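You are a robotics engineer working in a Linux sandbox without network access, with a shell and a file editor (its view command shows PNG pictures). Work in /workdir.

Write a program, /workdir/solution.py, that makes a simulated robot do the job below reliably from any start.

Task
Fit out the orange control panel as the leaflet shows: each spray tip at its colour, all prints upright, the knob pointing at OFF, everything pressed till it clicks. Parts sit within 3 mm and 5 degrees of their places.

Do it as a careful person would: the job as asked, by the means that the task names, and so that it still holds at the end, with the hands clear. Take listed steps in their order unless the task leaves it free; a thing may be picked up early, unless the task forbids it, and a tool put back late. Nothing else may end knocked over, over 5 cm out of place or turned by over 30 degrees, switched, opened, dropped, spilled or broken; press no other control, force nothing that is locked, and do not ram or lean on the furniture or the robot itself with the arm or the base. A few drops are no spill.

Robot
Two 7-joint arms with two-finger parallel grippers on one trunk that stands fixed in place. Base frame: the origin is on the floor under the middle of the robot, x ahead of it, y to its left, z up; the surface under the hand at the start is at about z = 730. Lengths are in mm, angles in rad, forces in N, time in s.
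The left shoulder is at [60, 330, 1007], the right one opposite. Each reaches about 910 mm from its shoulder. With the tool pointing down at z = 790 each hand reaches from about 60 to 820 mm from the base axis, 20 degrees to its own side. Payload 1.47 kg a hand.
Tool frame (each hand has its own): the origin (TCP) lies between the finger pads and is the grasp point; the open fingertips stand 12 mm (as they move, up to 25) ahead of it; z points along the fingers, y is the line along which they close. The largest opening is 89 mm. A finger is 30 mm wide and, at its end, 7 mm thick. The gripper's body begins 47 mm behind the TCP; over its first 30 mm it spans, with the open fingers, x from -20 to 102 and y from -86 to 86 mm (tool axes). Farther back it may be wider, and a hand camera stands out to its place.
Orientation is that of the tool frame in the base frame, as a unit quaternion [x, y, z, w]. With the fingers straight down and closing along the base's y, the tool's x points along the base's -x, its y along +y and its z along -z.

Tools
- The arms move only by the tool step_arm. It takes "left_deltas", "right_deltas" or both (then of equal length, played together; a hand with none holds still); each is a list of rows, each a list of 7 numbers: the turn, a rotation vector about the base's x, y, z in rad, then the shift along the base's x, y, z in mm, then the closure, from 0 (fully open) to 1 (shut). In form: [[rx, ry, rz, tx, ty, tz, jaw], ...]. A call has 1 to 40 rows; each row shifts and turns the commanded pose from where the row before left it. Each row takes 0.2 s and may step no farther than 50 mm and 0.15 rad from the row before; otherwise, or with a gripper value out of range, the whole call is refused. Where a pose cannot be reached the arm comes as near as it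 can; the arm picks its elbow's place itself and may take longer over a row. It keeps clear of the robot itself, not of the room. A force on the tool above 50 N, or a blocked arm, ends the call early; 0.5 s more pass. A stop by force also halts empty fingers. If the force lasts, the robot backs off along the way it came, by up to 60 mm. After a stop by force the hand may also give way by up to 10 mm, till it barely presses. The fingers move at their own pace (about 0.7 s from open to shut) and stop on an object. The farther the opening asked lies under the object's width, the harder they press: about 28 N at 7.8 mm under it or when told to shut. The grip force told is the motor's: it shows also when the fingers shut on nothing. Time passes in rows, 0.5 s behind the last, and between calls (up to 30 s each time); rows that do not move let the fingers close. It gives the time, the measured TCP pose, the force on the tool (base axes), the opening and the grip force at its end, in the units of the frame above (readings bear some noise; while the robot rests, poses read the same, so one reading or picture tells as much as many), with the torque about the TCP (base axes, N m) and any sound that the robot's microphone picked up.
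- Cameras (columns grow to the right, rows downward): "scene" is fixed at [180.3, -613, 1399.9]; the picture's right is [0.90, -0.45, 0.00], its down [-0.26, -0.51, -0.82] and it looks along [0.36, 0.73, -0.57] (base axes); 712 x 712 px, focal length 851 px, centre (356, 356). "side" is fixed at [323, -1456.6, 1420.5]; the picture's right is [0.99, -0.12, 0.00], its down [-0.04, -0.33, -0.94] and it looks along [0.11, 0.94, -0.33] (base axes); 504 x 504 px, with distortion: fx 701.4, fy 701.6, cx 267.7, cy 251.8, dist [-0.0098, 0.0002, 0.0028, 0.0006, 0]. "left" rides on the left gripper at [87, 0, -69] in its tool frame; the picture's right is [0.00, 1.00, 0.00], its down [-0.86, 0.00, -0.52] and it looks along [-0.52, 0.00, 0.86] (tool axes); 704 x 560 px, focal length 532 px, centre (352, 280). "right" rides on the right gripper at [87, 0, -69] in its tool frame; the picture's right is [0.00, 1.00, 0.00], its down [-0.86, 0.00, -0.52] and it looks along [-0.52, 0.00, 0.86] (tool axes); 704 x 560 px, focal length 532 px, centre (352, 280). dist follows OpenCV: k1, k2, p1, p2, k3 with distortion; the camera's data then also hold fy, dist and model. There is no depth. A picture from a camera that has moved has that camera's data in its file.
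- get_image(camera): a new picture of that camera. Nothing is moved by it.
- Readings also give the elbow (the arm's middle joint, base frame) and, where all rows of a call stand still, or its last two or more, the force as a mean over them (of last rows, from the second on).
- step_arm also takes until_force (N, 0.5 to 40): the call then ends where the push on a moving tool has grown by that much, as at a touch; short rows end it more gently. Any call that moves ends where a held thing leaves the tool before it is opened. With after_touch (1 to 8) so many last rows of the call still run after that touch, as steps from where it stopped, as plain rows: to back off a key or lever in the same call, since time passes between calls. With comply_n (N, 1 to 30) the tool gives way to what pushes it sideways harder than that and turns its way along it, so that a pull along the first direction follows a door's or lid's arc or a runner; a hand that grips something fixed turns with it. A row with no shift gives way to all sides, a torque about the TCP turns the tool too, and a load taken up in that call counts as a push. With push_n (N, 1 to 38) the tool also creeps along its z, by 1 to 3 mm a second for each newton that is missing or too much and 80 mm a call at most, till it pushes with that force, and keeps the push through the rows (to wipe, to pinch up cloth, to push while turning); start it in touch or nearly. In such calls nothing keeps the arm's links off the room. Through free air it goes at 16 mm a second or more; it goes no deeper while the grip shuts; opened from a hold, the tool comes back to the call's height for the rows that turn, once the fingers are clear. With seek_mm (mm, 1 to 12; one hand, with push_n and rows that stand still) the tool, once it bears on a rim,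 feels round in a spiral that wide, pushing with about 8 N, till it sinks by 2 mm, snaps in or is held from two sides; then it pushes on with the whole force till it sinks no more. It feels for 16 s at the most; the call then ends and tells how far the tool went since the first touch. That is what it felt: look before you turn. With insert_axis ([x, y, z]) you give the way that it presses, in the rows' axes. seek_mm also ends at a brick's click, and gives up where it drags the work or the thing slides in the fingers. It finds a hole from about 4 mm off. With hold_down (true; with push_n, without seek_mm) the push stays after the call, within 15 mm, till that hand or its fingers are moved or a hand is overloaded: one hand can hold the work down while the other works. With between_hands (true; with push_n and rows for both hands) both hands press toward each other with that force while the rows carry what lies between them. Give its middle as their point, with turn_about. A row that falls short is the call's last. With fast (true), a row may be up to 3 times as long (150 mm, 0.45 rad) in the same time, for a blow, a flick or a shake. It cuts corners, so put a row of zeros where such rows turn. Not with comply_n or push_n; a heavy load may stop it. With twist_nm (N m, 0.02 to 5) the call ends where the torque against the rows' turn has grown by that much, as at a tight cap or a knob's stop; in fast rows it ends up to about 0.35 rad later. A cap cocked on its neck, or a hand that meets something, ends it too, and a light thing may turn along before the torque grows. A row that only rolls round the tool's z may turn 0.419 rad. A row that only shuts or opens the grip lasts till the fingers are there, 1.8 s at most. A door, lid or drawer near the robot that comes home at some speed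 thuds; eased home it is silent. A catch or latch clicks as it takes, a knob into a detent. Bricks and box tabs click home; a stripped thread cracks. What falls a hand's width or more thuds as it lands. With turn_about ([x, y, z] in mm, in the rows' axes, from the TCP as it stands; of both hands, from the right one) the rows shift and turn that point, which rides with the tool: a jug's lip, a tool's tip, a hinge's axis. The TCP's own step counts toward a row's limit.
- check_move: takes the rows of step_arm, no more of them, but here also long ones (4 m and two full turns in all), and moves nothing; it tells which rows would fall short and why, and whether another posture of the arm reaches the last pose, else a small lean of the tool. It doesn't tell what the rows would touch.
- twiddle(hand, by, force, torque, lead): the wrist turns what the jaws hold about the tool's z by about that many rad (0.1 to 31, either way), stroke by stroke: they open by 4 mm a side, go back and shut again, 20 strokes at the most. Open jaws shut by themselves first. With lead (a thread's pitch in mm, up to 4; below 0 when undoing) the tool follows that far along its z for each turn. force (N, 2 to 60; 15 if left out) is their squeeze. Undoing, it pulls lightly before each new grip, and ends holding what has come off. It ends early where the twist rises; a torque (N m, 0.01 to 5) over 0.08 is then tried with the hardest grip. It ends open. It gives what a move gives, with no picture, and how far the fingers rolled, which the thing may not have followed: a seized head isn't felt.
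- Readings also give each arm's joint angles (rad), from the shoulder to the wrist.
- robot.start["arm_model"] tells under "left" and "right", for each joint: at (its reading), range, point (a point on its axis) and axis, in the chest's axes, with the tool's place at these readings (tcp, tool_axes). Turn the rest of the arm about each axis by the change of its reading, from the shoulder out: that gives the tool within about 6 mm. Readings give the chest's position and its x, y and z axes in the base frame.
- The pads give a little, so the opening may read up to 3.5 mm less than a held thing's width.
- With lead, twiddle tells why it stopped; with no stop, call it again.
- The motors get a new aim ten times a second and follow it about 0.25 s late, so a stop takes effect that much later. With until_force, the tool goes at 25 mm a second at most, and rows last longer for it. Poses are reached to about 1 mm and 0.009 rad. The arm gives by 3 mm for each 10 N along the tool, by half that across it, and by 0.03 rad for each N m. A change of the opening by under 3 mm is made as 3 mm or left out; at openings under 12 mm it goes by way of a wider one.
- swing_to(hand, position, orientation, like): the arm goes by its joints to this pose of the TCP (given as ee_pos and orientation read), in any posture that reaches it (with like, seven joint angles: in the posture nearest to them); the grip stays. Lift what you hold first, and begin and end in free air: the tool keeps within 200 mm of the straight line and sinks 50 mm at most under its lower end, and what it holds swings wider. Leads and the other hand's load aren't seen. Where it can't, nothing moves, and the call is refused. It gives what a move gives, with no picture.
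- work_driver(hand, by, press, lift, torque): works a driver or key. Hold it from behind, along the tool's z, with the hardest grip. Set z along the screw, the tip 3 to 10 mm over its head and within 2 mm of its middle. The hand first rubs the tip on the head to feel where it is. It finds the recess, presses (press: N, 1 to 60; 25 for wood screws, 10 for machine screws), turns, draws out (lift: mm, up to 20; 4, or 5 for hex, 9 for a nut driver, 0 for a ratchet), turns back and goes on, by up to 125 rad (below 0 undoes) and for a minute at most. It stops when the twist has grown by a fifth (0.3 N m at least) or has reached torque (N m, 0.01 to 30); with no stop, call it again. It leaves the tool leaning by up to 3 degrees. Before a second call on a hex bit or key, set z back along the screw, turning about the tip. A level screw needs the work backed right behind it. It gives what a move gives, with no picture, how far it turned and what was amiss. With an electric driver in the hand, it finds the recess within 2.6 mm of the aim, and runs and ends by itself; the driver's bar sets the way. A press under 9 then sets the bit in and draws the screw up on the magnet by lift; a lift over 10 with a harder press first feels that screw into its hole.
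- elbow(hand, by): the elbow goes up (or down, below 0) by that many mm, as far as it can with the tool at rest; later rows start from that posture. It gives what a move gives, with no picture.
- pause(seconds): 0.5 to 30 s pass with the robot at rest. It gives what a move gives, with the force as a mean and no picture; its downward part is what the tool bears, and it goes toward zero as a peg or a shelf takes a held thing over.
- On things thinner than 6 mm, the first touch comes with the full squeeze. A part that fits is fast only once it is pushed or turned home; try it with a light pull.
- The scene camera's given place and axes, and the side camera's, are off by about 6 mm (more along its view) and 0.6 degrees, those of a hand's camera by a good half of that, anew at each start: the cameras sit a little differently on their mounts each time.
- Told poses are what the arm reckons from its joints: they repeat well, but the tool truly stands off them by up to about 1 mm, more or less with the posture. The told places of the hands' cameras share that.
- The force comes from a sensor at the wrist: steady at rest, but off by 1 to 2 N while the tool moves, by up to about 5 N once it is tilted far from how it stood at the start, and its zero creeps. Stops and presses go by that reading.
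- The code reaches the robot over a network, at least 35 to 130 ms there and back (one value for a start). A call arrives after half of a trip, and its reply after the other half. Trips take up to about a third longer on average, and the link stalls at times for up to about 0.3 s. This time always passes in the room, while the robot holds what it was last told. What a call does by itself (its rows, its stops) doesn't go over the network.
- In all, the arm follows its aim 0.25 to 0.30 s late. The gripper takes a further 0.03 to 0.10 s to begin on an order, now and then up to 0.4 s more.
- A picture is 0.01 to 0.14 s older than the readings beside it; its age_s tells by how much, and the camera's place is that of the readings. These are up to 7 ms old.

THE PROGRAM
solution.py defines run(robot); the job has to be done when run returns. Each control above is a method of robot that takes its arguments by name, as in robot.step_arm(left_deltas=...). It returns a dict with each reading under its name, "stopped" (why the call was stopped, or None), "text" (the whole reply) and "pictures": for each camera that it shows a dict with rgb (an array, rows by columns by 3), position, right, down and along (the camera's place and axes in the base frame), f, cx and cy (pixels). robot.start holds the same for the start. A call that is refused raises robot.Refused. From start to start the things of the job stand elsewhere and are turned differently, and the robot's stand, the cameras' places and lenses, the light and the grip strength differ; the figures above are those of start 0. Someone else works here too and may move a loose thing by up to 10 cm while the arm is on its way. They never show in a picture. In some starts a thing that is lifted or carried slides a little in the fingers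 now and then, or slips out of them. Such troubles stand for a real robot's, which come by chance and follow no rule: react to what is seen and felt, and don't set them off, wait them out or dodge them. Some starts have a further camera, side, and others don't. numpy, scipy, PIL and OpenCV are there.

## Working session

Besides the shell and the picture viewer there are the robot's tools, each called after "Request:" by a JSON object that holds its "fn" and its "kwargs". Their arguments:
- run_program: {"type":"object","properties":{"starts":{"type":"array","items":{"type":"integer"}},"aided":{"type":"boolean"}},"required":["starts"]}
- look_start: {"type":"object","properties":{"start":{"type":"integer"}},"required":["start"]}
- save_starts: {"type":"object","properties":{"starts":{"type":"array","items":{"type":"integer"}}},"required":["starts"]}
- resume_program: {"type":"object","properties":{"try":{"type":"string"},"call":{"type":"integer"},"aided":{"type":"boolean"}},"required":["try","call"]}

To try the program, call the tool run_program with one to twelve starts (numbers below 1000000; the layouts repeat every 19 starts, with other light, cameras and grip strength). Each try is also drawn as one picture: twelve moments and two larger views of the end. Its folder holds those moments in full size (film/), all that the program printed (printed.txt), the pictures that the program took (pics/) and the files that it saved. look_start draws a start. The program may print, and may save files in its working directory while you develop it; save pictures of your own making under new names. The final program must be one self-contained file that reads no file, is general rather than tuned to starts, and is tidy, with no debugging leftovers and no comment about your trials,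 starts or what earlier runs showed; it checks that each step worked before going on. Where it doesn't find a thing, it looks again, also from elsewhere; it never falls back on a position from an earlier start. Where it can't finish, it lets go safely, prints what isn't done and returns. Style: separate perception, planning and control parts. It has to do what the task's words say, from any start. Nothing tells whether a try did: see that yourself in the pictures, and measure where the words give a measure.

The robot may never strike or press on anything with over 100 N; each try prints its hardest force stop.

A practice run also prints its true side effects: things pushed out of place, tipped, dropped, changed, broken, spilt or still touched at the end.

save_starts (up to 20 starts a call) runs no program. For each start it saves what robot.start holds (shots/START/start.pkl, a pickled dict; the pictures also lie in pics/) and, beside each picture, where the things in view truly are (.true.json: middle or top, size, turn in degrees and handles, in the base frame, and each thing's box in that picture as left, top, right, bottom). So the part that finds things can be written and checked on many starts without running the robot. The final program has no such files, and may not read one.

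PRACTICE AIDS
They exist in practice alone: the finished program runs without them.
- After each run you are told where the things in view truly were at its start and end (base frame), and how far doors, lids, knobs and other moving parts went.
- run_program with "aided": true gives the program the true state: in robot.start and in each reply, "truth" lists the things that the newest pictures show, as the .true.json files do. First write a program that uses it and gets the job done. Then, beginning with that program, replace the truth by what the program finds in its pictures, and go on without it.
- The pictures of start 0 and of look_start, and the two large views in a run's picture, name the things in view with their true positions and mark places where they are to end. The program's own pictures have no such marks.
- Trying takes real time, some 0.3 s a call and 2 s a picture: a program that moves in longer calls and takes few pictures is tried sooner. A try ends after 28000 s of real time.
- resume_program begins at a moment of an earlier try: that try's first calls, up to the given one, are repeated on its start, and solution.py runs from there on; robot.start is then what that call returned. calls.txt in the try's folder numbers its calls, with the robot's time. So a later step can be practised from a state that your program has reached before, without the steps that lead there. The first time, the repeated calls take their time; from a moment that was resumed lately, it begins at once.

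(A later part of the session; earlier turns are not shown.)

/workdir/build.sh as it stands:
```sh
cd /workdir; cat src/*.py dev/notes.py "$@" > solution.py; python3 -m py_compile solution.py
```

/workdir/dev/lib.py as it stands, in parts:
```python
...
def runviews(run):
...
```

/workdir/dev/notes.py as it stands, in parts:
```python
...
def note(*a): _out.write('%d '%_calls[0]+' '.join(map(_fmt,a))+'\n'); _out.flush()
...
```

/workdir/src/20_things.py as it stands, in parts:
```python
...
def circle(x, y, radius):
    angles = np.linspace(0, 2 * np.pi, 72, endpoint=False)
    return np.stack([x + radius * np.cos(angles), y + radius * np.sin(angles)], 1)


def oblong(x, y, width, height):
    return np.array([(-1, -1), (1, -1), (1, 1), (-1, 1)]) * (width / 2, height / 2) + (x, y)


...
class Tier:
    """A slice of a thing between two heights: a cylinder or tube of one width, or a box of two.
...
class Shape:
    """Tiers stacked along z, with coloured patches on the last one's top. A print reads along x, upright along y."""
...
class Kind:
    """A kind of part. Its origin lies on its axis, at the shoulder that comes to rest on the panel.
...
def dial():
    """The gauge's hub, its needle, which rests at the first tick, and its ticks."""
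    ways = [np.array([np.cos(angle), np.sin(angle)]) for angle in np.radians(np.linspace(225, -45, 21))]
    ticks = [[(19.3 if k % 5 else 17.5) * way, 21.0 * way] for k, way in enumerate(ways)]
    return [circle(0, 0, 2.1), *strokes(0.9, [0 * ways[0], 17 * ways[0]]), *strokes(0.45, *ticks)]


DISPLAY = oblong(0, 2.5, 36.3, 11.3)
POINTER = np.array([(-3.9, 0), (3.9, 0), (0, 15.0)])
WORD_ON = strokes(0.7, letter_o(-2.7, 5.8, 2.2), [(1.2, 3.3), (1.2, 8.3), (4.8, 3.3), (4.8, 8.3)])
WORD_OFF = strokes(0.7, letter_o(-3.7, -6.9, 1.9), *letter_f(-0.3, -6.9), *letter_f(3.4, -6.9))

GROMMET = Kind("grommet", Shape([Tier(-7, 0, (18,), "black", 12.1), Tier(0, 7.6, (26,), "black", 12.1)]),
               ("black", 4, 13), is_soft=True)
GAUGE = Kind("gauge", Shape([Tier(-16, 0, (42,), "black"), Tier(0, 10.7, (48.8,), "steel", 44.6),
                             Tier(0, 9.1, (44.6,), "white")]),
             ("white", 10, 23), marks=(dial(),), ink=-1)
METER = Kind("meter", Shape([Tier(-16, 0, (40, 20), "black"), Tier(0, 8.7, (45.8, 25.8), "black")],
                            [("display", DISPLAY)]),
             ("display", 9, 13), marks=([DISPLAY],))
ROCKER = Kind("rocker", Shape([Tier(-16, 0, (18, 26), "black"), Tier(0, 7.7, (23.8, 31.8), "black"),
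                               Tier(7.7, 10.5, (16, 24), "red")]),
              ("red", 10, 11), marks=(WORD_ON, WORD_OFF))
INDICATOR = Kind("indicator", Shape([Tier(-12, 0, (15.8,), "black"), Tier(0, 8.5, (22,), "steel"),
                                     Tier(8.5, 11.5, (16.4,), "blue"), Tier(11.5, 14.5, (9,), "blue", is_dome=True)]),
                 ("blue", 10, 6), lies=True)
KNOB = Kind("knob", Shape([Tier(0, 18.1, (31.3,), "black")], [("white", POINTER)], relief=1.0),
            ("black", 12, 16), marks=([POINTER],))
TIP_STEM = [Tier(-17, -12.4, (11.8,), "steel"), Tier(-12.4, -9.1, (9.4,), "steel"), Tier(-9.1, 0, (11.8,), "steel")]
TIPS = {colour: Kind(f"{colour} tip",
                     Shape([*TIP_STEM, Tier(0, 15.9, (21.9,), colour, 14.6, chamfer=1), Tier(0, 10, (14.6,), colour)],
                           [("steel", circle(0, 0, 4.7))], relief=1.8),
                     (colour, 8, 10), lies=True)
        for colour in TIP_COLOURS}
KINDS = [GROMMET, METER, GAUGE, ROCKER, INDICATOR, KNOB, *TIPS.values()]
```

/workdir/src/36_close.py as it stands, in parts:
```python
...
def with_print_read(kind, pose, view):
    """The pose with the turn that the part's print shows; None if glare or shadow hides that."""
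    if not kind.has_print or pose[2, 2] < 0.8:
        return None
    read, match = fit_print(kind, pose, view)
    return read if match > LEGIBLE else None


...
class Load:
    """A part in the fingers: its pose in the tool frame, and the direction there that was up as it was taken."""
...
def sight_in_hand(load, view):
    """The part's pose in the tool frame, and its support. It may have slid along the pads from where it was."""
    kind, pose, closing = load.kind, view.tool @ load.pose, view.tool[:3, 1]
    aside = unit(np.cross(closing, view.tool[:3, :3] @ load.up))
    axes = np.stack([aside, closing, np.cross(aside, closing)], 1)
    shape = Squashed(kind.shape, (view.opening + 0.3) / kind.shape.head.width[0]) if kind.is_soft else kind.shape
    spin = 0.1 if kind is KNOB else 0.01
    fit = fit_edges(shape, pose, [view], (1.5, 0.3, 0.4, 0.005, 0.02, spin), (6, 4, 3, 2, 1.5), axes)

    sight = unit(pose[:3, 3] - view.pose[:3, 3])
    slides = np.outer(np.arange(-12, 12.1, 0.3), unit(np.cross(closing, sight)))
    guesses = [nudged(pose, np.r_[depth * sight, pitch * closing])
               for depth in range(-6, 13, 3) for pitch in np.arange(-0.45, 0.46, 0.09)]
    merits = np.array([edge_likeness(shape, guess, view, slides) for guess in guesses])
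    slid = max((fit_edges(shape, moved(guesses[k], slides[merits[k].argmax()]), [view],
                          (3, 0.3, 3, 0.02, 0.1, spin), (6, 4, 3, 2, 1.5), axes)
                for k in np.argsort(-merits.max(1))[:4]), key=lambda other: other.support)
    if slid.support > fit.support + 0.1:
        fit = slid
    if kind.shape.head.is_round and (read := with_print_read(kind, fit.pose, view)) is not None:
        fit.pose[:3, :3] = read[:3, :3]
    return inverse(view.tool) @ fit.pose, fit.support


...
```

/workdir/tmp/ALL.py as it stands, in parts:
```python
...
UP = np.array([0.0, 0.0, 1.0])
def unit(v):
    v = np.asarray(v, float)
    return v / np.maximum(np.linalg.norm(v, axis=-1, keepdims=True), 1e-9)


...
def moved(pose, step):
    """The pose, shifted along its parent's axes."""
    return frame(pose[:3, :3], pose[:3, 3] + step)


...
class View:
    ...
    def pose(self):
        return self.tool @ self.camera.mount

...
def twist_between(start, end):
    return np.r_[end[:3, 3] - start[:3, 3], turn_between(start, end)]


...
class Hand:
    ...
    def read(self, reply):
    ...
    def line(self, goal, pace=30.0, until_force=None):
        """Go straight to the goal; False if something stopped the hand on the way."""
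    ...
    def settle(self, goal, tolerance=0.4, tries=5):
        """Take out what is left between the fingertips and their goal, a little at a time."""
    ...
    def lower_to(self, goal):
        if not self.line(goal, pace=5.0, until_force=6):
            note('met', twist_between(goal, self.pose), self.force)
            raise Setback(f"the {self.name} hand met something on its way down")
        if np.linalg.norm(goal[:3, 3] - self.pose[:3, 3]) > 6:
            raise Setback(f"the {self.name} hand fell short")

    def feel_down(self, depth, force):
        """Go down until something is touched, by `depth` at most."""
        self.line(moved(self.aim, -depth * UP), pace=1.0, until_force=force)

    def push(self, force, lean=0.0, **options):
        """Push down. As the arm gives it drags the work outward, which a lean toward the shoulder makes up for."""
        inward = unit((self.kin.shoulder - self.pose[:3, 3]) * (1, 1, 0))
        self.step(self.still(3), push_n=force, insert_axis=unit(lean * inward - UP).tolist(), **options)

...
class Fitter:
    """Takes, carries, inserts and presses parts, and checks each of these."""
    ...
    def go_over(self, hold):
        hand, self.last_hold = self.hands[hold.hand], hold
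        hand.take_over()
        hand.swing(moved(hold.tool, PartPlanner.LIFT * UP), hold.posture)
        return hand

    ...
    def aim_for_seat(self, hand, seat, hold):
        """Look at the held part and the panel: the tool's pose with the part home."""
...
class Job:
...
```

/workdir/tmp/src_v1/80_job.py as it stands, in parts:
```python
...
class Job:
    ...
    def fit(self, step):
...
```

View /workdir/tmp/m1.jpg

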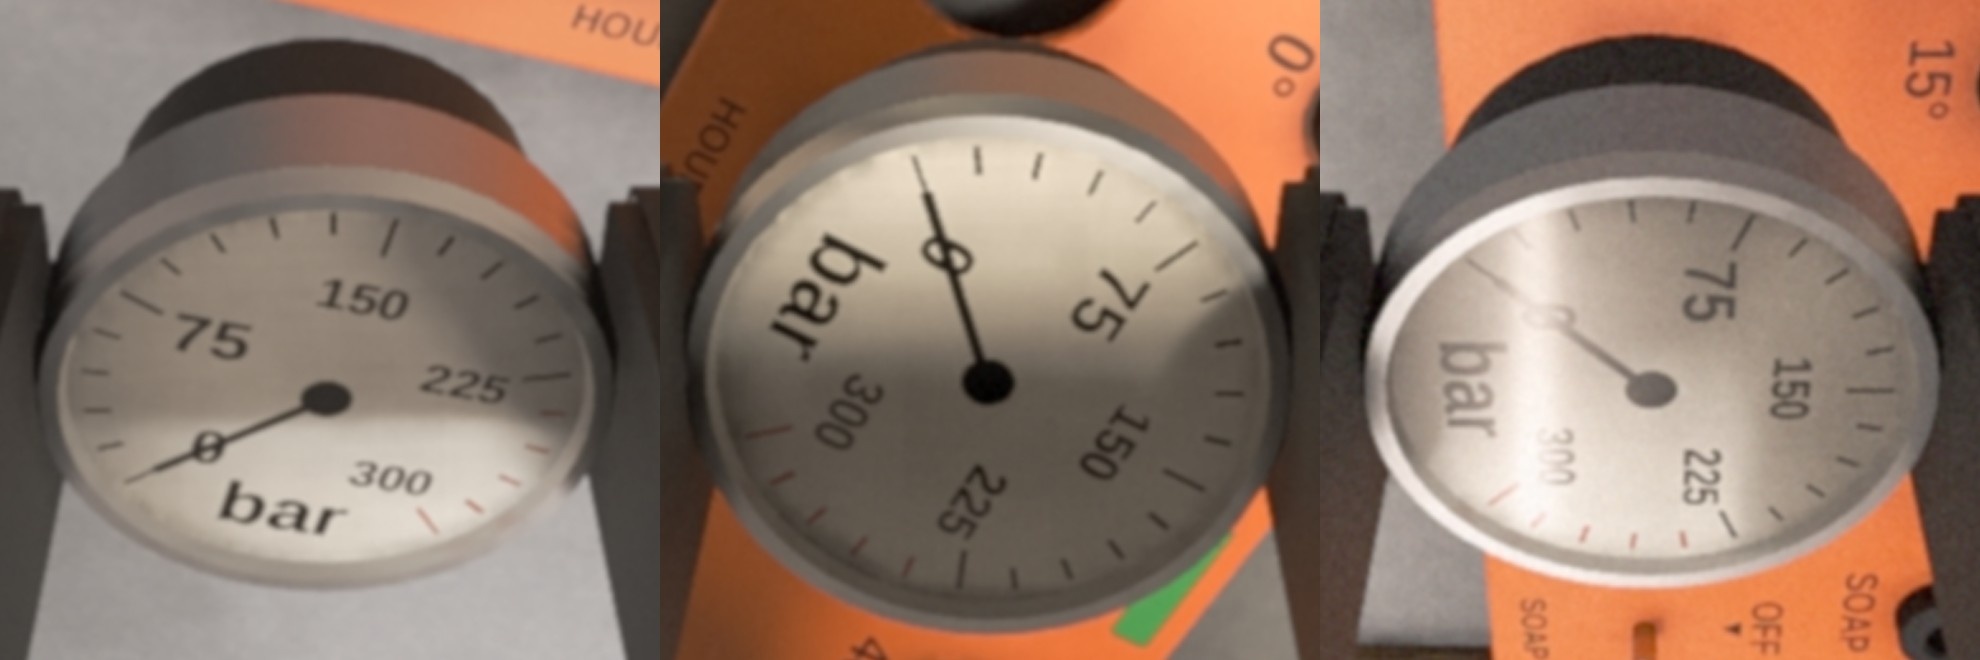

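```bash
cd /workdir && python3 - <<'E'
s=open('src/20_things.py').read()
old=s[s.index('GROMMET = Kind'):s.index('TIP_STEM')]
new='''GROMMET = Kind("grommet",
               Shape([Tier(-7, 0, (18,), "black", 12.3, lead=0.8),
                      Tier(0, 8, (26,), "black", 12.3, chamfer=1, countersink=1.2)]),
               ("black", 4, 13), is_soft=True)
GAUGE = Kind("gauge",
             Shape([Tier(-15.5, 0, (41.4,), "black"), Tier(0, 11.5, (50,), "steel", 45, chamfer=0.9),
                    Tier(0, 9.3, (45,), "white")], [("any", HUB)], relief=0.5),
             ("white", 10, 23), marks=(dial(),), ink=-1)
METER = Kind("meter",
             Shape([Tier(-16.2, 0, (39.6, 20.2), "black", lead=1.2), Tier(0, 8.8, (45.8, 26.2), "black", chamfer=0.8)],
                   [("display", DISPLAY)]),
             ("display", 9, 13), marks=([DISPLAY],))
ROCKER = Kind("rocker",
              Shape([Tier(-16.5, 0, (18.2, 25.6), "black", lead=1), Tier(0, 7.8, (23.7, 31.7), "black", chamfer=0.6),
                     Tier(7.8, 10.5, (16.3, 24), "red")]),
              ("red", 10, 11), marks=(WORD_ON, WORD_OFF))
INDICATOR = Kind("indicator",
                 Shape([Tier(-11.8, 0, (15.8,), "black", lead=0.4), Tier(0, 9.1, (22,), "steel", chamfer=1),
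                        Tier(9.1, 11.4, (16.4,), "blue"), Tier(11.4, 14.7, (9,), "blue", is_dome=True)]),
                 ("blue", 10, 6), lies=True)
KNOB = Kind("knob", Shape([Tier(0, 18.3, (31.4,), "black", chamfer=1)], [("white", POINTER)], relief=0.6),
            ("black", 12, 16), marks=([POINTER],))
'''
s=s.replace(old,new)
s=s.replace("DISPLAY = oblong(0, 2.5, 36.3, 11.3)","HUB = circle(0, 0, 2.15)\nDISPLAY = oblong(0, 2.5, 36.3, 11.6)").replace("[circle(0, 0, 2.1), *strokes","[HUB, *strokes").replace("(0, 15.0)])","(0, 15.2)])")
open('src/20_things.py','w').write(s)
s=open('src/36_close.py').read()
old=s[s.index("    if slid.support > fit.support + 0.1"):s.index("    if kind.shape.head.is_round and (read := with_print_read(kind, fit.pose")]
new='''    fit = max(fit, slid, key=lambda other: other.support - surprise(twist_between(pose, other.pose)))
'''
s=s.replace(old,new)
s=s.replace('''    sight = unit(pose[:3, 3] - view.pose[:3, 3])
''','''    def surprise(twist):
        way = np.linalg.norm(twist[:3]) + 15 * abs(twist[3:] @ closing)
        return min(0.025 * way ** 2, 0.12 + 0.004 * way)

    sight = unit(pose[:3, 3] - view.pose[:3, 3])
''')
open('src/36_close.py','w').write(s)
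E
cat > tmp/e5.py <<'E'
exec(open('dev/lib.py').read())
# in-hand estimate with a prior that is wrong by a known slide
rng=np.random.default_rng(0); out={}
for run in sys.argv[1:]:
    get=runviews(run); L=[l.split() for l in open(get.dir+'/notes.txt')]; first=False
    for l in L:
        if l[1]=='grip': first=True
        if l[1]=='in' and first:
            first=False; c=int(l[0]); v=get(c); ld=get.loads[c]; p,s=sight_in_hand(ld,v); t=twist_between(ld.pose,p)
            errs=[]
            for d in ((0,0,2),(0,0,4),(0,0,8),(3,0,0),(-3,0,3)):
                q,s2=sight_in_hand(Load(ld.kind,moved(p,-np.array(d,float)),ld.up),v); e=twist_between(p,q); errs.append('%.1f/%.1f'%(np.linalg.norm(e[:3]),np.degrees(np.linalg.norm(e[3:]))))
            print(run[-1],c,ld.kind.name[:9].ljust(9),'%.2f'%s,(t*(1,1,1,57,57,57)).round(1),*errs,flush=True)
E
python3 tmp/e5.py 020_start2 020_start1 > tmp/o1.txt & python3 tmp/e5.py 020_start3 020_start4 > tmp/o2.txt; wait; cat tmp/o1.txt tmp/o2.txt
```

```text
2 86 grommet   0.53 [-0.7 -0.1 -0.5  0.3 -0.3 -0.1] 0.3/0.3 0.0/0.2 0.2/0.3 0.1/0.2 0.3/0.3
2 128 grommet   0.49 [-1.1 -0.1  0.  -0.  -0.1 -0. ] 1.7/1.0 0.0/0.1 0.1/0.1 0.2/0.2 0.0/0.1
2 180 grommet   0.48 [-0.3 -0.2 -0.4 -0.2 -0.5 -0.3] 1.8/0.6 0.0/0.2 0.2/0.2 0.1/0.2 4.2/2.4
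2 226 grommet   0.64 [-0.3  0.  -1.1 -1.4  0.1 -0.3] 0.0/0.5 0.2/0.5 0.2/0.5 0.0/0.5 0.0/0.5
2 277 grommet   0.47 [-0.1 -0.  -0.1  0.  -1.1  0.3] 1.7/0.0 0.0/0.2 0.3/0.3 0.1/0.2 3.9/1.2
2 319 meter     0.76 [ 0.3 -0.1 -0.  -0.1  0.6  0.2] 0.5/0.1 0.1/0.0 0.1/0.0 0.0/0.0 0.1/0.0
2 376 gauge     0.66 [ 0.6  0.  -0.7  0.  -0.4 -0.1] 0.1/0.1 0.1/0.1 0.1/0.1 0.1/0.1 0.1/0.1
2 421 rocker    0.73 [-1.4 -0.2 -0.7 -0.1 -0.4  0.2] 0.0/0.1 0.0/0.1 0.0/0.1 0.0/0.1 0.1/0.1
2 463 indicator 0.68 [-0.1 -0.1 -0.1  0.   0.4 -0.1] 0.8/0.3 0.4/0.1 0.6/0.3 0.6/0.2 4.4/1.0
2 490 indicator 0.73 [ 0.5 -0.5  0.4 -0.3  0.2  0.2] 1.5/0.5 1.8/0.8 1.5/0.7 1.2/0.4 4.0/1.2
2 513 indicator 0.66 [-0.4 -0.1  0.2  0.  -0.3 -0. ] 0.6/0.1 0.7/0.1 0.9/0.2 0.6/0.1 3.8/0.7
2 565 knob      0.68 [-0.2 -0.1 -0.1  0.5  0.2 -0.3] 0.0/0.2 0.1/0.2 0.1/0.2 0.1/0.2 0.1/0.2
2 617 white tip 0.61 [-0.4 -0.   0.3 -0.1 -0.5 -0. ] 0.2/0.1 0.2/0.1 0.2/0.1 0.2/0.1 0.2/0.1
2 659 black tip 0.60 [-0.2 -0.1  0.  -0.  -0.4 -0. ] 1.3/0.3 0.2/0.0 0.2/0.0 0.1/0.1 0.0/0.1
2 715 yellow ti 0.77 [-0.1 -0.5 -0.1  0.1 -0.7 -0.1] 0.2/0.6 0.3/0.7 0.3/0.7 0.2/0.5 0.3/0.7
2 760 green tip 0.64 [ 0.1 -0.6 -0.4  0.2  0.2 -0.3] 0.7/5.2 0.7/5.2 0.7/5.2 0.7/5.2 0.7/5.2
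2 905 red tip   0.67 [-0.3 -0.1  0.3 -0.  -1.1  0. ] 0.5/0.1 0.5/0.1 0.6/0.1 0.5/0.1 0.5/0.1
1 86 grommet   0.73 [-1.2 -0.3 -0.2 -1.3  0.2 -0.4] 1.6/0.6 0.1/0.5 0.2/0.5 0.0/0.5 0.0/0.5
1 126 grommet   0.57 [-0.7 -0.4  0.1 -0.   0.2  0. ] 1.7/0.6 0.1/0.2 0.1/0.2 0.2/0.2 0.3/0.3
1 175 grommet   0.59 [-1.4 -0.4 -0.2  0.  -0.1  0. ] 1.8/0.8 0.3/0.3 0.2/0.3 0.2/0.2 3.7/1.4
1 226 grommet   0.53 [-0.3 -0.4 -0.5  0.  -0.9 -0.2] 1.7/0.5 0.2/0.2 0.2/0.2 0.2/0.2 3.8/1.1
1 273 grommet   0.49 [-0.4 -0.3 -0.5 -0.4 -0.5 -0.3] 1.7/0.4 0.6/0.3 0.7/0.3 0.5/0.2 4.0/1.1
1 323 meter     0.60 [-1.  -0.5  0.5 -0.2 -1.4 -0.4] 0.6/0.5 0.6/0.5 0.6/0.5 0.6/0.5 0.6/0.5
1 377 gauge     0.60 [ 0.2 -0.4 -0.6  0.3  0.6 -0.2] 0.1/0.1 0.1/0.1 0.1/0.1 0.2/0.1 0.1/0.1
3 87 grommet   0.76 [-0.6 -0.  -0.4  0.3  0.3  0.2] 0.0/0.2 0.1/0.2 0.2/0.2 0.0/0.2 0.0/0.2
3 142 grommet   0.59 [-0.1  0.1 -0.3 -0.8 -0.2 -0.1] 0.0/0.6 0.1/0.7 0.4/0.8 0.2/0.7 0.2/0.7
3 190 grommet   0.60 [-0.2 -0.  -0.7 -0.3  1.   0.2] 0.0/0.3 0.6/1.1 0.0/0.9 0.7/1.2 3.8/1.9
3 239 grommet   0.59 [-0.1  0.1 -0.7 -0.  -0.9 -0.1] 0.3/0.1 0.1/0.1 0.1/0.1 0.1/0.1 4.2/2.0
3 282 grommet   0.69 [-0.9  0.  -0.   0.6 -0.2 -0. ] 1.4/0.1 0.2/0.1 0.2/0.1 0.2/0.2 0.1/0.1
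3 332 meter     0.75 [ 0.8 -0.  -0.9  0.1  0.8 -0. ] 0.3/0.3 0.2/0.3 0.2/0.3 0.3/0.3 0.3/0.3
3 369 gauge     0.74 [ 0.5  0.  -0.1  0.  -0.4 -0.1] 0.0/0.0 0.0/0.0 0.0/0.0 0.0/0.0 0.0/0.0
3 422 rocker    0.63 [-0.1 -0.2 -0.1  0.1 -0.4 -0.2] 0.0/0.1 5.0/10.9 0.1/0.1 0.1/0.2 0.1/0.2
3 470 indicator 0.77 [-0.2 -0.   0.  -0.   0.4 -0. ] 0.2/0.0 0.2/0.0 0.1/0.0 0.1/0.0 0.0/0.0
3 502 indicator 0.64 [ 0.  -0.  -0.5  0.2  0.8 -0.1] 3.0/0.9 3.2/0.9 3.1/0.9 3.3/1.0 4.0/0.5
3 526 indicator 0.71 [ 0.3  0.   0.2 -0.  -0.4  0. ] 0.7/0.2 0.9/0.2 0.9/0.2 0.7/0.2 0.7/0.2
3 576 knob      0.76 [-0.4  0.  -0.5 -0.3 -0.9  0.2] 0.1/0.4 0.0/0.1 0.0/0.2 0.0/0.0 0.0/0.3
3 617 red tip   0.67 [-0.1 -0.  -0.   0.  -0.3 -0. ] 0.0/0.0 0.1/0.1 0.2/0.1 0.2/0.1 0.1/0.0
3 659 white tip 0.61 [-0.8  0.1  0.1 -0.1 -0.2 -0. ] 0.1/0.1 0.1/0.1 0.1/0.1 0.1/0.1 0.1/0.1
3 706 yellow ti 0.72 [ 0.3  0.  -0.7  0.  -0.5  0. ] 0.5/0.4 0.1/0.1 0.1/0.2 0.2/0.2 0.1/0.2
3 760 green tip 0.83 [ 0.1  0.1 -0.6 -0.  -0.7 -0. ] 0.0/0.1 0.0/0.0 0.1/0.0 0.0/0.1 0.0/0.0
3 812 black tip 0.82 [-0.3 -0.  -0.1  0.1 -0.9 -0.1] 0.3/1.1 0.3/1.0 0.3/1.0 0.3/1.0 0.3/1.0
4 85 grommet   0.77 [-0.2 -0.1 -0.5 -0.4 -0.5 -0. ] 1.5/0.7 0.0/0.1 0.1/0.2 0.1/0.1 0.0/0.1
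4 128 grommet   0.62 [-0.8 -0.1 -0.6  0.7  0.3  0.1] 0.2/0.4 0.2/0.4 0.2/0.4 0.1/0.4 0.1/0.4
4 178 grommet   0.64 [ 0.3 -0.1 -0.7 -0.3  0.  -0.2] 0.6/0.4 0.3/0.3 0.3/0.3 0.3/0.2 4.2/2.5
4 222 grommet   0.43 [ 0.   0.  -0.2  0.  -1.7  0. ] 1.1/5.4 1.0/5.3 1.3/5.6 1.1/5.4 4.5/0.7
4 269 grommet   0.65 [-0.6 -0.1 -0.4 -0.5  0.4 -0.1] 1.5/0.6 0.1/0.1 0.1/0.2 0.1/0.2 0.0/0.2
```

```bash
cd /workdir && grep -n "==" runs/020_start1/notes.txt | tail -3; sed -n '/^360/,$p;' runs/020_start1/notes.txt | head -5; awk '$1>=355 && $1<=410' runs/020_start1/notes.txt | cut -c1-140; grep "==" runs/020_start3/notes.txt | cut -c1-100
cat > dev/exp.py <<'E'
Job.MOST_SETBACKS=0
class _Done(Exception): pass
def _insert(self, seat, hold):
    hand, entry = self.go_over(hold), seat.kind.entry
    for height in (25, 4):
        home = self.aim_for_seat(hand, seat, hold)
        hand.lower_to(moved(home, (entry + height) * UP))
    for off in ((0,0),(1,0),(0,-1),(-1.7,0),(0,1.7),(2.5,0)):
      for mode in ('plain','comply'):
        home = self.aim_for_seat(hand, seat, hold)
        hand.lower_to(moved(home, (*off, entry + 1.5)))
        hand.settle(moved(home, (*off, entry + 1.5)), 0.25, 8)
        note('--',off,mode,'hover', twist_between(home, hand.pose), hand.force)
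        hand.feel_down(entry + 1.5, 3)
        note('touch', twist_between(home, hand.pose), hand.force, hand.stopped is not None)
        for k in range(2):
            if hand.pose[2,3]-home[2,3]<2.5: break
            hand.push(7, **({'comply_n':1.0} if mode=='comply' else {}))
            note('push', twist_between(home, hand.pose), hand.force, hand.stopped)
        hand.line(moved(hand.pose,(home[2,3]+entry+4-hand.pose[2,3])*UP),pace=5)
    raise _Done
Fitter.insert=_insert
E
echo "_resume('020_start1',C)" >/dev/null
```

```text
197:1716 == gauge [649.2 -24.5 787.5] [('left', -110, (1.3)), ('right', -33, (1.7)), ('left', 0, (1.2))]
214:2361 == gauge [613.2 -153.7 757.0] [('left', 'E60', (3.0)), ('right', -33, (1.7)), ('left', 0, (1.2))]
216:2367 == gauge [619.4 -165.6 755.2] [('left', 'E0', (2.4)), ('right', -33, (1.7)), ('left', 0, (1.2))]
360 == gauge [448.9 150.5 746.1] [('left', 0, (1.2))]
364 seen 0.79 [1.4 0.7 -0.7|-0.4 -0.1 0.1]
367 seen 0.64 [-0.1 0.3 -0.1|1.4 -0.6 -0.1]
373 grip 49.70 48.80 27.30 [0.2 0.1 0.6] [0.1 -0.5 -0.1|0.2 0.2 0.0]
377 in hand 0.40 [-0.4 -0.1 0.3|0.2 -2.6 0.2] 49.70
355 == gauge [449.5 151.6 746.5] [('left', 0, (1.2))]
359 seen 0.80 [-0.6 -1.1 -0.4|1.2 0.2 139.4]
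360 == gauge [448.9 150.5 746.1] [('left', 0, (1.2))]
364 seen 0.79 [1.4 0.7 -0.7|-0.4 -0.1 0.1]
367 seen 0.64 [-0.1 0.3 -0.1|1.4 -0.6 -0.1]
373 grip 49.70 48.80 27.30 [0.2 0.1 0.6] [0.1 -0.5 -0.1|0.2 0.2 0.0]
377 in hand 0.40 [-0.4 -0.1 0.3|0.2 -2.6 0.2] 49.70
377 panel 0.69 [1.8 -0.7 0.0|-0.0 0.0 -0.0]
380 in hand 0.40 [-0.0 -0.1 0.0|0.0 -0.2 0.1] 49.70
380 panel 0.56 [0.1 0.2 0.1|0.0 0.0 0.0]
383 in hand 0.41 [-0.1 0.2 0.1|0.1 -0.0 -0.0] 49.70
383 panel 0.56 [-0.6 0.1 0.7|-0.0 0.1 -0.3]
390 hover [0.2 -0.1 17.5|0.2 0.0 0.2]
391 touch [0.6 0.6 13.2|0.2 0.0 0.2] [0.1 -0.2 0.5] True
392 push [0.9 0.5 13.1|0.2 0.0 0.2] [0.2 -0.3 1.3]
398 top [0.6 0.7 17.2|-0.1 -0.1 -0.1] [-0.1 0.2 0.9]
399    7 [0.6 -0.6 14.9|0.1 -0.4 0.1] [0.0 0.5 3.4]
400    18 [0.3 2.3 12.6|0.3 -1.1 0.4] [-1.9 3.2 12.9]
401    27 [0.2 2.4 12.3|0.3 -1.8 0.4] [-5.7 4.1 25.9]
402    36 [0.2 2.2 11.9|0.4 -2.3 0.4] [-9.1 4.6 36.0]
403 SETBACK the gauge doesn't go home
66 == grommet [384.4 -23.2 737.0] [('left', 0, (1.3))]
118 == grommet [495.0 80.4 736.9] [('left', 0, (1.3))]
169 == grommet [727.7 199.5 736.6] [('left', 0, (1.3))]
218 == grommet [729.8 20.7 736.3] [('left', 12, (1.4))]
265 == grommet [532.9 409.0 737.2] [('left', -12, (1.7))]
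310 == meter [483.7 249.3 746.8] [('left', 0, (1.3))]
352 == gauge [469.8 17.2 746.3] [('left', 0, (1.2))]
400 == rocker [594.9 304.5 746.8] [('left', 12, (1.3))]
405 == rocker [595.3 304.4 746.7] [('left', 12, (1.3))]
450 == indicator [383.5 315.3 741.4] [('left', 90, (1.4)), ('right', -35, (2.0)), ('left', 0, (1.2))
474 == indicator [394.9 145.1 741.0] [('right', -35, (2.0)), ('left', 0, (1.2))]
480 == indicator [388.5 137.3 739.4] [('right', -35, (2.0)), ('left', 0, (1.2))]
506 == indicator [425.7 55.0 742.0] [('left', 0, (1.2))]
558 == knob [479.9 183.4 730.0] [('left', 0, (1.1))]
599 == red tip [629.3 -84.2 751.5] [('left', 12, (1.2))]
642 == white tip [540.7 -85.4 751.0] [('left', 0, (1.1))]
681 == yellow tip [324.8 59.7 741.2] [('left', 55, (2.3))]
737 == green tip [750.1 -119.8 741.1] [('right', 55, (2.5))]
793 == black tip [486.8 -125.0 741.4] [('right', -45, (2.9))]
```

```bash
cd /workdir && echo "_resume('020_start1',360)" >> dev/exp.py && sh build.sh dev/exp.py
```

```text
(no output)
```

Request:
{"fn": "resume_program", "kwargs": {"try": "020_start1", "call": 360}}

```text
start 1: the program ran to its end; ended at 771 s after 171 calls; force stops 0; side effects: cp gauge is still touched; picture: runs/021_start1/film.png
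truly, at the start (base frame, mm): control panel middle [601.0, 176.0, 753.0], turned -97.0 degrees; grommet middle [631.0, 401.0, 737.0], turned -16.0 degrees; red spray tip middle [629.0, -35.0, 750.0], turned -90.0 degrees; grommet middle [802.0, 393.0, 737.0], turned 55.0 degrees; yellow spray tip middle [315.0, 46.0, 741.0], turned -83.0 degrees; grommet middle [457.0, 457.0, 737.0], turned -33.0 degrees; green spray tip middle [673.0, -35.0, 750.0], turned -90.0 degrees; grommet middle [422.0, 402.0, 737.0], turned -82.0 degrees; white spray tip middle [408.0, -35.0, 741.0], turned -135.0 degrees; grommet middle [694.0, 443.0, 737.0], turned -144.0 degrees; black spray tip middle [521.0, 1.0, 741.0], turned 173.0 degrees; pressure gauge middle [450.0, 151.0, 743.0], turned 135.0 degrees; hour meter middle [443.0, 320.0, 742.0], turned 140.0 degrees; blue indicator middle [627.0, 447.0, 741.0], turned 179.0 degrees; rocker unit middle [577.0, 408.0, 744.0], turned -52.0 degrees; soap knob middle [405.0, 241.0, 739.0], turned -117.0 degrees
truly, at the end (base frame, mm): control panel middle [601.0, 176.0, 753.0], turned -97.0 degrees; grommet middle [647.0, 223.0, 765.0], turned 113.0 degrees; red spray tip middle [629.0, -35.0, 750.0], turned -90.0 degrees; yellow spray tip middle [315.0, 46.0, 741.0], turned -83.0 degrees; grommet middle [634.0, 119.0, 765.0], turned -58.0 degrees; green spray tip middle [673.0, -35.0, 750.0], turned -90.0 degrees; grommet middle [653.0, 274.0, 765.0], turned 104.0 degrees; white spray tip middle [408.0, -35.0, 741.0], turned -135.0 degrees; grommet middle [641.0, 171.0, 765.0], turned -28.0 degrees; black spray tip middle [521.0, 1.0, 741.0], turned 173.0 degrees; pressure gauge middle [581.0, 282.0, 779.0], turned -97.0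 degrees; hour meter middle [572.0, 216.0, 761.0], turned -97.0 degrees; blue indicator middle [627.0, 447.0, 741.0], turned 179.0 degrees; rocker unit middle [577.0, 408.0, 744.0], turned -52.0 degrees; soap knob middle [405.0, 241.0, 739.0], turned -117.0 degrees; leaflet middle [828.0, 118.0, 863.0], turned -94.0 degrees
CRASH
```

```bash
cd /workdir; cut -c1-170 runs/021*/notes.txt | grep -v "in hand"
```

```text
360 == gauge [448.9 150.5 746.1] [('left', 0, (1.2))]
364 seen 0.79 [0.1 0.8 0.0|0.3 -0.4 0.1]
367 seen 0.77 [0.1 -0.4 -0.1|-0.4 -0.2 0.0]
376 grip 49.70 50 26.10 [-0.3 0.1 0.8] [0.3 0.7 0.4|-0.2 -0.3 0.2]
380 panel 0.62 [1.4 -1.3 0.1|-0.0 -0.1 -0.1]
383 panel 0.64 [-0.1 -0.2 0.5|0.1 0.1 0.0]
386 panel 0.62 [0.0 0.2 0.4|0.0 0.1 -0.0]
395 -- (0, 0) plain hover [-0.0 -0.2 17.3|0.2 0.2 0.1] [0.4 0.0 -0.1]
396 touch [0.6 0.2 0.2|0.2 0.2 0.1] [0.2 -0.1 0.8] True
399 panel 0.62 [-0.4 -0.0 -0.3|-0.0 0.0 0.1]
401 -- (0, 0) comply hover [-0.0 -0.1 16.6|0.2 0.2 0.1] [0.0 0.2 -0.7]
402 touch [0.2 0.3 0.6|0.2 0.2 0.1] [0.3 -0.1 0.7] True
405 panel 0.63 [-0.3 -0.3 0.2|0.0 0.0 0.1]
408 -- (1, 0) plain hover [0.9 0.3 17.2|-0.2 -0.2 -0.0] [-0.1 -0.4 -0.3]
409 touch [1.6 -0.1 13.3|-0.2 -0.2 -0.0] [0.1 -0.1 -0.6] True
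410 push [0.9 0.6 4.6|-0.2 -0.2 -0.0] [0.3 -0.1 -0.3] None
411 push [2.2 0.4 0.2|-0.1 -0.2 -0.0] [-1.0 -0.0 3.3] None
414 panel 0.65 [0.6 -0.5 -0.1|-0.0 0.0 -0.1]
423 -- (1, 0) comply hover [0.7 -0.7 17.5|-0.1 -0.3 0.1] [0.2 0.2 -0.1]
424 touch [0.6 -0.2 12.8|-0.1 -0.3 0.1] [0.0 -0.3 0.7] True
425 push [0.4 -0.3 9.1|0.1 -0.1 0.1] [-0.5 0.3 1.8] None
426 push [0.7 -0.4 1.8|0.1 -0.1 0.1] [0.1 0.1 -0.0] None
429 panel 0.62 [0.4 -0.2 0.0|0.0 0.0 0.0]
438 -- (0, -1) plain hover [-0.4 -1.3 16.8|-0.1 0.0 -0.4] [0.5 -0.5 -0.3]
439 touch [0.0 -0.6 13.5|-0.2 -0.0 -0.2] [0.3 1.0 0.4] True
440 push [0.9 -0.3 12.7|-0.2 -0.2 -0.4] [-1.1 1.0 4.3] None
441 push [0.9 -0.3 12.7|-0.2 -0.2 -0.4] [-1.5 0.9 5.6] None
444 panel 0.64 [0.0 -0.8 0.0|0.0 -0.0 -0.1]
453 -- (0, -1) comply hover [0.6 -0.9 16.6|-0.1 0.0 0.3] [0.1 0.3 0.1]
454 touch [0.1 -0.7 12.5|-0.1 0.0 0.3] [0.4 0.2 -0.2] True
455 push [0.9 -1.0 3.8|-0.1 0.0 0.3] [0.3 0.2 -0.2] None
456 push [1.4 -1.0 0.1|-0.1 -0.1 0.3] [-1.3 0.4 3.5] None
459 panel 0.65 [0.2 -0.9 0.0|0.0 -0.0 0.2]
468 -- (-1.7, 0) plain hover [-1.8 0.8 17.4|0.2 0.3 -0.2] [0.1 -0.3 -0.5]
469 touch [-1.1 0.4 12.8|0.2 0.3 -0.2] [-0.2 0.0 -0.5] True
470 push [-1.7 1.0 5.0|0.2 0.3 -0.2] [0.2 -0.1 -0.1] None
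471 push [-0.9 1.0 0.1|-0.0 -0.1 -0.3] [-1.1 0.1 3.1] None
474 panel 0.64 [-0.9 0.3 -0.1|-0.0 0.0 0.5]
477 -- (-1.7, 0) comply hover [-1.8 -0.3 17.1|0.2 0.2 0.4] [0.3 0.0 -0.4]
478 touch [-1.6 0.1 0.5|0.2 0.2 0.3] [0.1 0.5 0.5] False
481 panel 0.65 [-1.7 -0.0 0.1|0.0 0.0 0.3]
489 -- (0, 1.7) plain hover [0.1 1.7 16.7|-0.4 0.1 -0.2] [0.2 0.4 -0.1]
490 touch [0.2 1.6 12.8|-0.4 0.1 -0.2] [0.1 0.0 -0.6] True
491 push [0.3 2.0 6.6|-0.4 0.1 -0.2] [0.4 -0.2 -0.1] None
492 push [0.9 1.8 0.1|-0.5 -0.1 -0.2] [-0.1 0.1 1.5] None
495 panel 0.62 [0.4 1.1 0.1|0.0 -0.0 -0.0]
504 -- (0, 1.7) comply hover [0.1 1.4 16.9|0.1 -0.2 -0.1] [0.1 -0.1 0.1]
505 touch [-0.1 1.3 12.8|0.1 -0.0 -0.1] [-0.5 -0.5 0.9] True
506 push [-0.0 2.2 8.8|0.3 0.2 -0.2] [-0.1 -0.6 0.7] None
507 push [0.5 2.2 0.9|0.2 0.1 -0.1] [0.3 0.1 -0.2] None
510 panel 0.62 [-0.3 2.0 0.0|-0.0 -0.0 -0.0]
519 -- (2.5, 0) plain hover [1.9 -0.0 16.8|0.2 0.1 -0.0] [0.3 0.1 0.1]
520 touch [1.9 0.1 13.7|0.3 0.1 -0.0] [-0.5 0.3 0.4] True
521 push [1.6 0.5 9.0|0.3 0.1 -0.0] [-0.6 0.2 1.7] None
522 push [1.8 0.3 3.0|0.3 0.1 -0.0] [0.3 0.1 -0.1] None
525 panel 0.63 [1.0 0.2 -0.2|-0.0 0.0 -0.4]
527 -- (2.5, 0) comply hover [2.7 0.1 17.2|-0.4 -0.1 -0.0] [0.0 0.0 -0.5]
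528 touch [3.1 -0.0 14.9|-0.4 -0.1 -0.0] [0.0 0.2 1.0] True
529 push [3.4 -0.1 14.7|-0.4 -0.3 -0.0] [-1.2 -0.1 4.3] None
530 push [3.3 -0.0 14.7|-0.4 -0.5 -0.0] [-1.3 -0.4 5.8] None
531 Traceback (most recent call last):
  File "solution.py", line 2192, in run
    try: _run(_Counting(robot))
         ~~~~^^^^^^^^^^^^^^^^^^
  File "solution.py", line 2163, in run
    job.work()
    ~~~~~~~~^^
  File "solution.py", line 2216, in do
    work(job)
    ~~~~^^^^^
  File "solution.py", line 2140, in work
    self.advance(self.open_seats())
    ~~~~~~~~~~~~^^^^^^^^^^^^^^^^^^^
  File "solution.py", line 2116, in advance
    self.fitter.insert(seat, route[0].leave)
    ~~~~~~~~~~~~~~~~~~^^^^^^^^^^^^^^^^^^^^^^
  File "solution.py", line 2242, in _insert
    raise _Done
<run_path>._Done
```

```bash
cd /workdir && for r in 020_start1 020_start2 020_start3 020_start4 019_start0; do awk '$2=="=="{k=$3} $2=="HEARD"{h=$0; getline; print k, h, "|", $0}  $2=="STOPPED"{print k,$0}' runs/$r/notes.txt | cut -c1-150 | awk '!/\| [0-9]+ +(27|18) /' ; done; grep -h "HEARD" runs/02*/notes.txt | cut -d' ' -f2- | sort | uniq -c; for r in 020_start2 020_start3 019_start0; do awk '$2=="=="{k=$3} $2=="HEARD"{print k, p; getline; print "      ",$0} {p=$0}' runs/$r/notes.txt | cut -c1-100 | paste - - | sed 's/|[^]]*\]/]/g'; done
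```

```text
rocker 443 STOPPED stopped in row 2 (left hand): the held thing left the tool; the commanded pose is now the measured one
yellow 732 STOPPED stopped in row 3 (right hand): it sank and bears again, or is held from two sides; the commanded pose is now the measured one
grommet 217 HEARD snap | 217 STOPPED stopped in row 3 (left hand): the force on the tool passed its limit at 50 N (the readings are from after the sto
grommet 217 STOPPED stopped in row 3 (left hand): the force on the tool passed its limit at 50 N (the readings are from after the stop); the commanded
grommet 264 HEARD snap | 264 STOPPED stopped in row 3 (left hand): the force on the tool passed its limit at 50 N (the readings are from after the sto
grommet 264 STOPPED stopped in row 3 (left hand): the force on the tool passed its limit at 50 N (the readings are from after the stop); the commanded
rocker 450 STOPPED stopped in row 3 (left hand): the held thing left the tool; the commanded pose is now the measured one
knob 588 STOPPED stopped in row 3 (left hand): it sank and bears again, or is held from two sides; the commanded pose is now the measured one
white 669 STOPPED stopped in row 3 (left hand): it sank and bears again, or is held from two sides; the commanded pose is now the measured one
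yellow 723 STOPPED stopped in row 3 (left hand): it sank and bears again, or is held from two sides; the commanded pose is now the measured one
green 777 STOPPED stopped in row 3 (right hand): it sank and bears again, or is held from two sides; the commanded pose is now the measured one
grommet 204 HEARD snap | 204 STOPPED stopped in row 3 (left hand): the force on the tool passed its limit at 50 N (the readings are from after the sto
grommet 204 STOPPED stopped in row 3 (left hand): the force on the tool passed its limit at 50 N (the readings are from after the stop); the commanded
black 865 STOPPED stopped in row 3 (left hand): it sank and bears again, or is held from two sides; the commanded pose is now the measured one
white 933 STOPPED stopped in row 3 (left hand): it sank and bears again, or is held from two sides; the commanded pose is now the measured one
     40 HEARD snap
grommet 110    18 [0.9 -0.5 1.6] [-3.9 2.1 15.0]	       111    27 [0.7 -0.4 0.8] [-5.5 3.2 24.1]
grommet 157    18 [1.5 -0.4 1.3] [-2.4 1.3 13.0]	       158    27 [1.1 -0.1 0.4] [-4.8 2.6 24.1]
grommet 204    18 [0.5 -0.5 1.4] [-4.7 1.6 15.2]	       205    27 [0.6 -0.6 0.5] [-7.4 2.6 25.1]
grommet 251    18 [1.0 -0.2 1.4] [-4.0 1.6 15.4]	       252    27 [0.5 0.1 0.3] [-7.0 2.4 25.1]
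grommet 301    18 [1.0 -0.2 1.4] [-4.3 1.2 15.5]	       302    27 [0.7 0.1 0.2] [-6.8 1.5 25.0]
meter 346    18 [0.8 -0.4 0.3] [-3.5 1.4 13.7]	       347    27 [0.2 -0.1 -0.3] [-5.8 2.4 23.3]
gauge 397    18 [0.9 -0.2 1.0] [-2.5 1.8 13.2]	       398    27 [0.3 0.0 -0.1] [-3.8 2.6 22.2]
rocker 441    18 [1.1 -0.3 0.4] [-3.8 1.4 13.6]	       442    27 [1.7 -0.2 -0.6] [-4.6 1.8 24.4]
indicator 542    7 [0.8 0.1 0.8] [-1.9 1.5 5.3]	       543    18 [0.2 0.4 -0.2] [-3.8 1.8 14.0]
knob 594    18 [0.9 -0.2 1.2] [-3.4 0.9 13.9]	       595    27 [0.4 0.1 0.4] [-4.9 1.6 22.9]
white 641    7 [1.4 0.4 4.7] [-1.4 1.2 5.8]	       642    18 [0.2 0.2 -0.5] [-2.4 1.5 11.7]
black 688    7 [1.5 -0.6 4.1] [-1.4 0.1 5.4]	       689    18 [0.7 -0.2 -0.7] [-1.2 0.4 10.3]
yellow 740    7 [0.3 0.6 6.0] [-0.9 -0.8 4.0]	       741    18 [-0.3 0.7 0.3] [-1.1 -1.4 10.0]
green 787    7 [1.2 -1.2 6.0] [-1.7 0.3 5.6]	       788    18 [0.1 0.2 -0.0] [-3.4 1.0 13.0]
red 934    7 [0.4 -0.9 5.3] [-2.0 1.2 5.4]	       935    18 [-0.2 -0.2 0.1] [-2.7 1.5 11.2]
grommet 116    18 [0.4 -1.1 1.2] [-3.0 0.1 13.3]	       117    27 [0.1 -0.9 0.5] [-6.5 0.6 25.1]
grommet 167    18 [1.3 -0.1 0.6] [-4.3 1.4 15.0]	       168    27 [0.7 -0.2 -0.6] [-7.0 1.9 24.9]
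grommet 216    18 [1.0 -0.3 1.0] [-3.2 0.7 14.4]	       217 STOPPED stopped in row 3 (left hand): the force on the tool passed its limit at 50 N (the
grommet 263    18 [0.7 -0.4 0.9] [-3.8 1.3 14.6]	       264 STOPPED stopped in row 3 (left hand): the force on the tool passed its limit at 50 N (the
grommet 308    18 [0.9 -0.5 1.2] [-3.5 1.2 13.9]	       309    27 [0.5 -0.2 0.3] [-5.0 2.1 23.6]
meter 350    18 [1.2 -0.1 0.9] [-4.7 0.8 16.0]	       351    27 [0.6 0.2 0.1] [-6.3 2.3 25.4]
gauge 398    18 [0.7 -0.3 1.1] [-4.4 0.8 16.1]	       399    27 [0.5 -0.5 0.0] [-7.5 1.2 26.4]
rocker 448    7 [0.5 -0.4 0.7] [-2.0 0.4 5.7]	       449    18 [0.5 -0.5 0.1] [-3.3 1.1 15.9]
indicator 556    7 [0.5 -0.6 0.8] [-1.6 -0.3 5.6]	       557    18 [0.8 -0.4 -0.3] [-4.3 1.0 15.0]
knob 597    18 [1.0 -0.5 1.6] [-3.5 1.2 14.2]	       598    27 [0.9 -0.5 0.6] [-4.7 2.4 24.4]
red 640    7 [0.8 -0.7 5.9] [-1.2 -1.0 5.3]	       641    18 [-0.3 -0.2 0.5] [-2.4 -0.8 12.4]
white 679    7 [0.6 -1.2 5.6] [-1.5 -0.9 4.8]	       680    18 [-0.2 -0.1 -0.2] [-2.7 -0.1 11.0]
yellow 735    7 [0.8 0.1 5.3] [-0.9 -0.3 4.3]	       736    18 [0.3 0.4 -0.4] [-1.1 0.3 10.0]
green 791    7 [1.3 -0.8 4.1] [-1.0 -0.4 4.7]	       792    18 [0.6 -0.1 -1.3] [-0.8 -0.4 10.2]
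black 836    7 [0.5 0.9 5.0] [-1.0 -0.8 4.9]	       837    18 [-0.1 0.1 -0.2] [-1.1 -1.0 10.4]
black 873    7 [0.7 -0.9 6.6] [-1.3 0.1 4.4]	       874    18 [-0.1 -0.9 0.7] [-1.9 -0.1 10.1]
white 942    18 [1.1 -0.1 3.6] [-1.5 0.4 11.8]	       943    27 [-0.2 0.5 -0.2] [-4.2 1.7 20.9]
```

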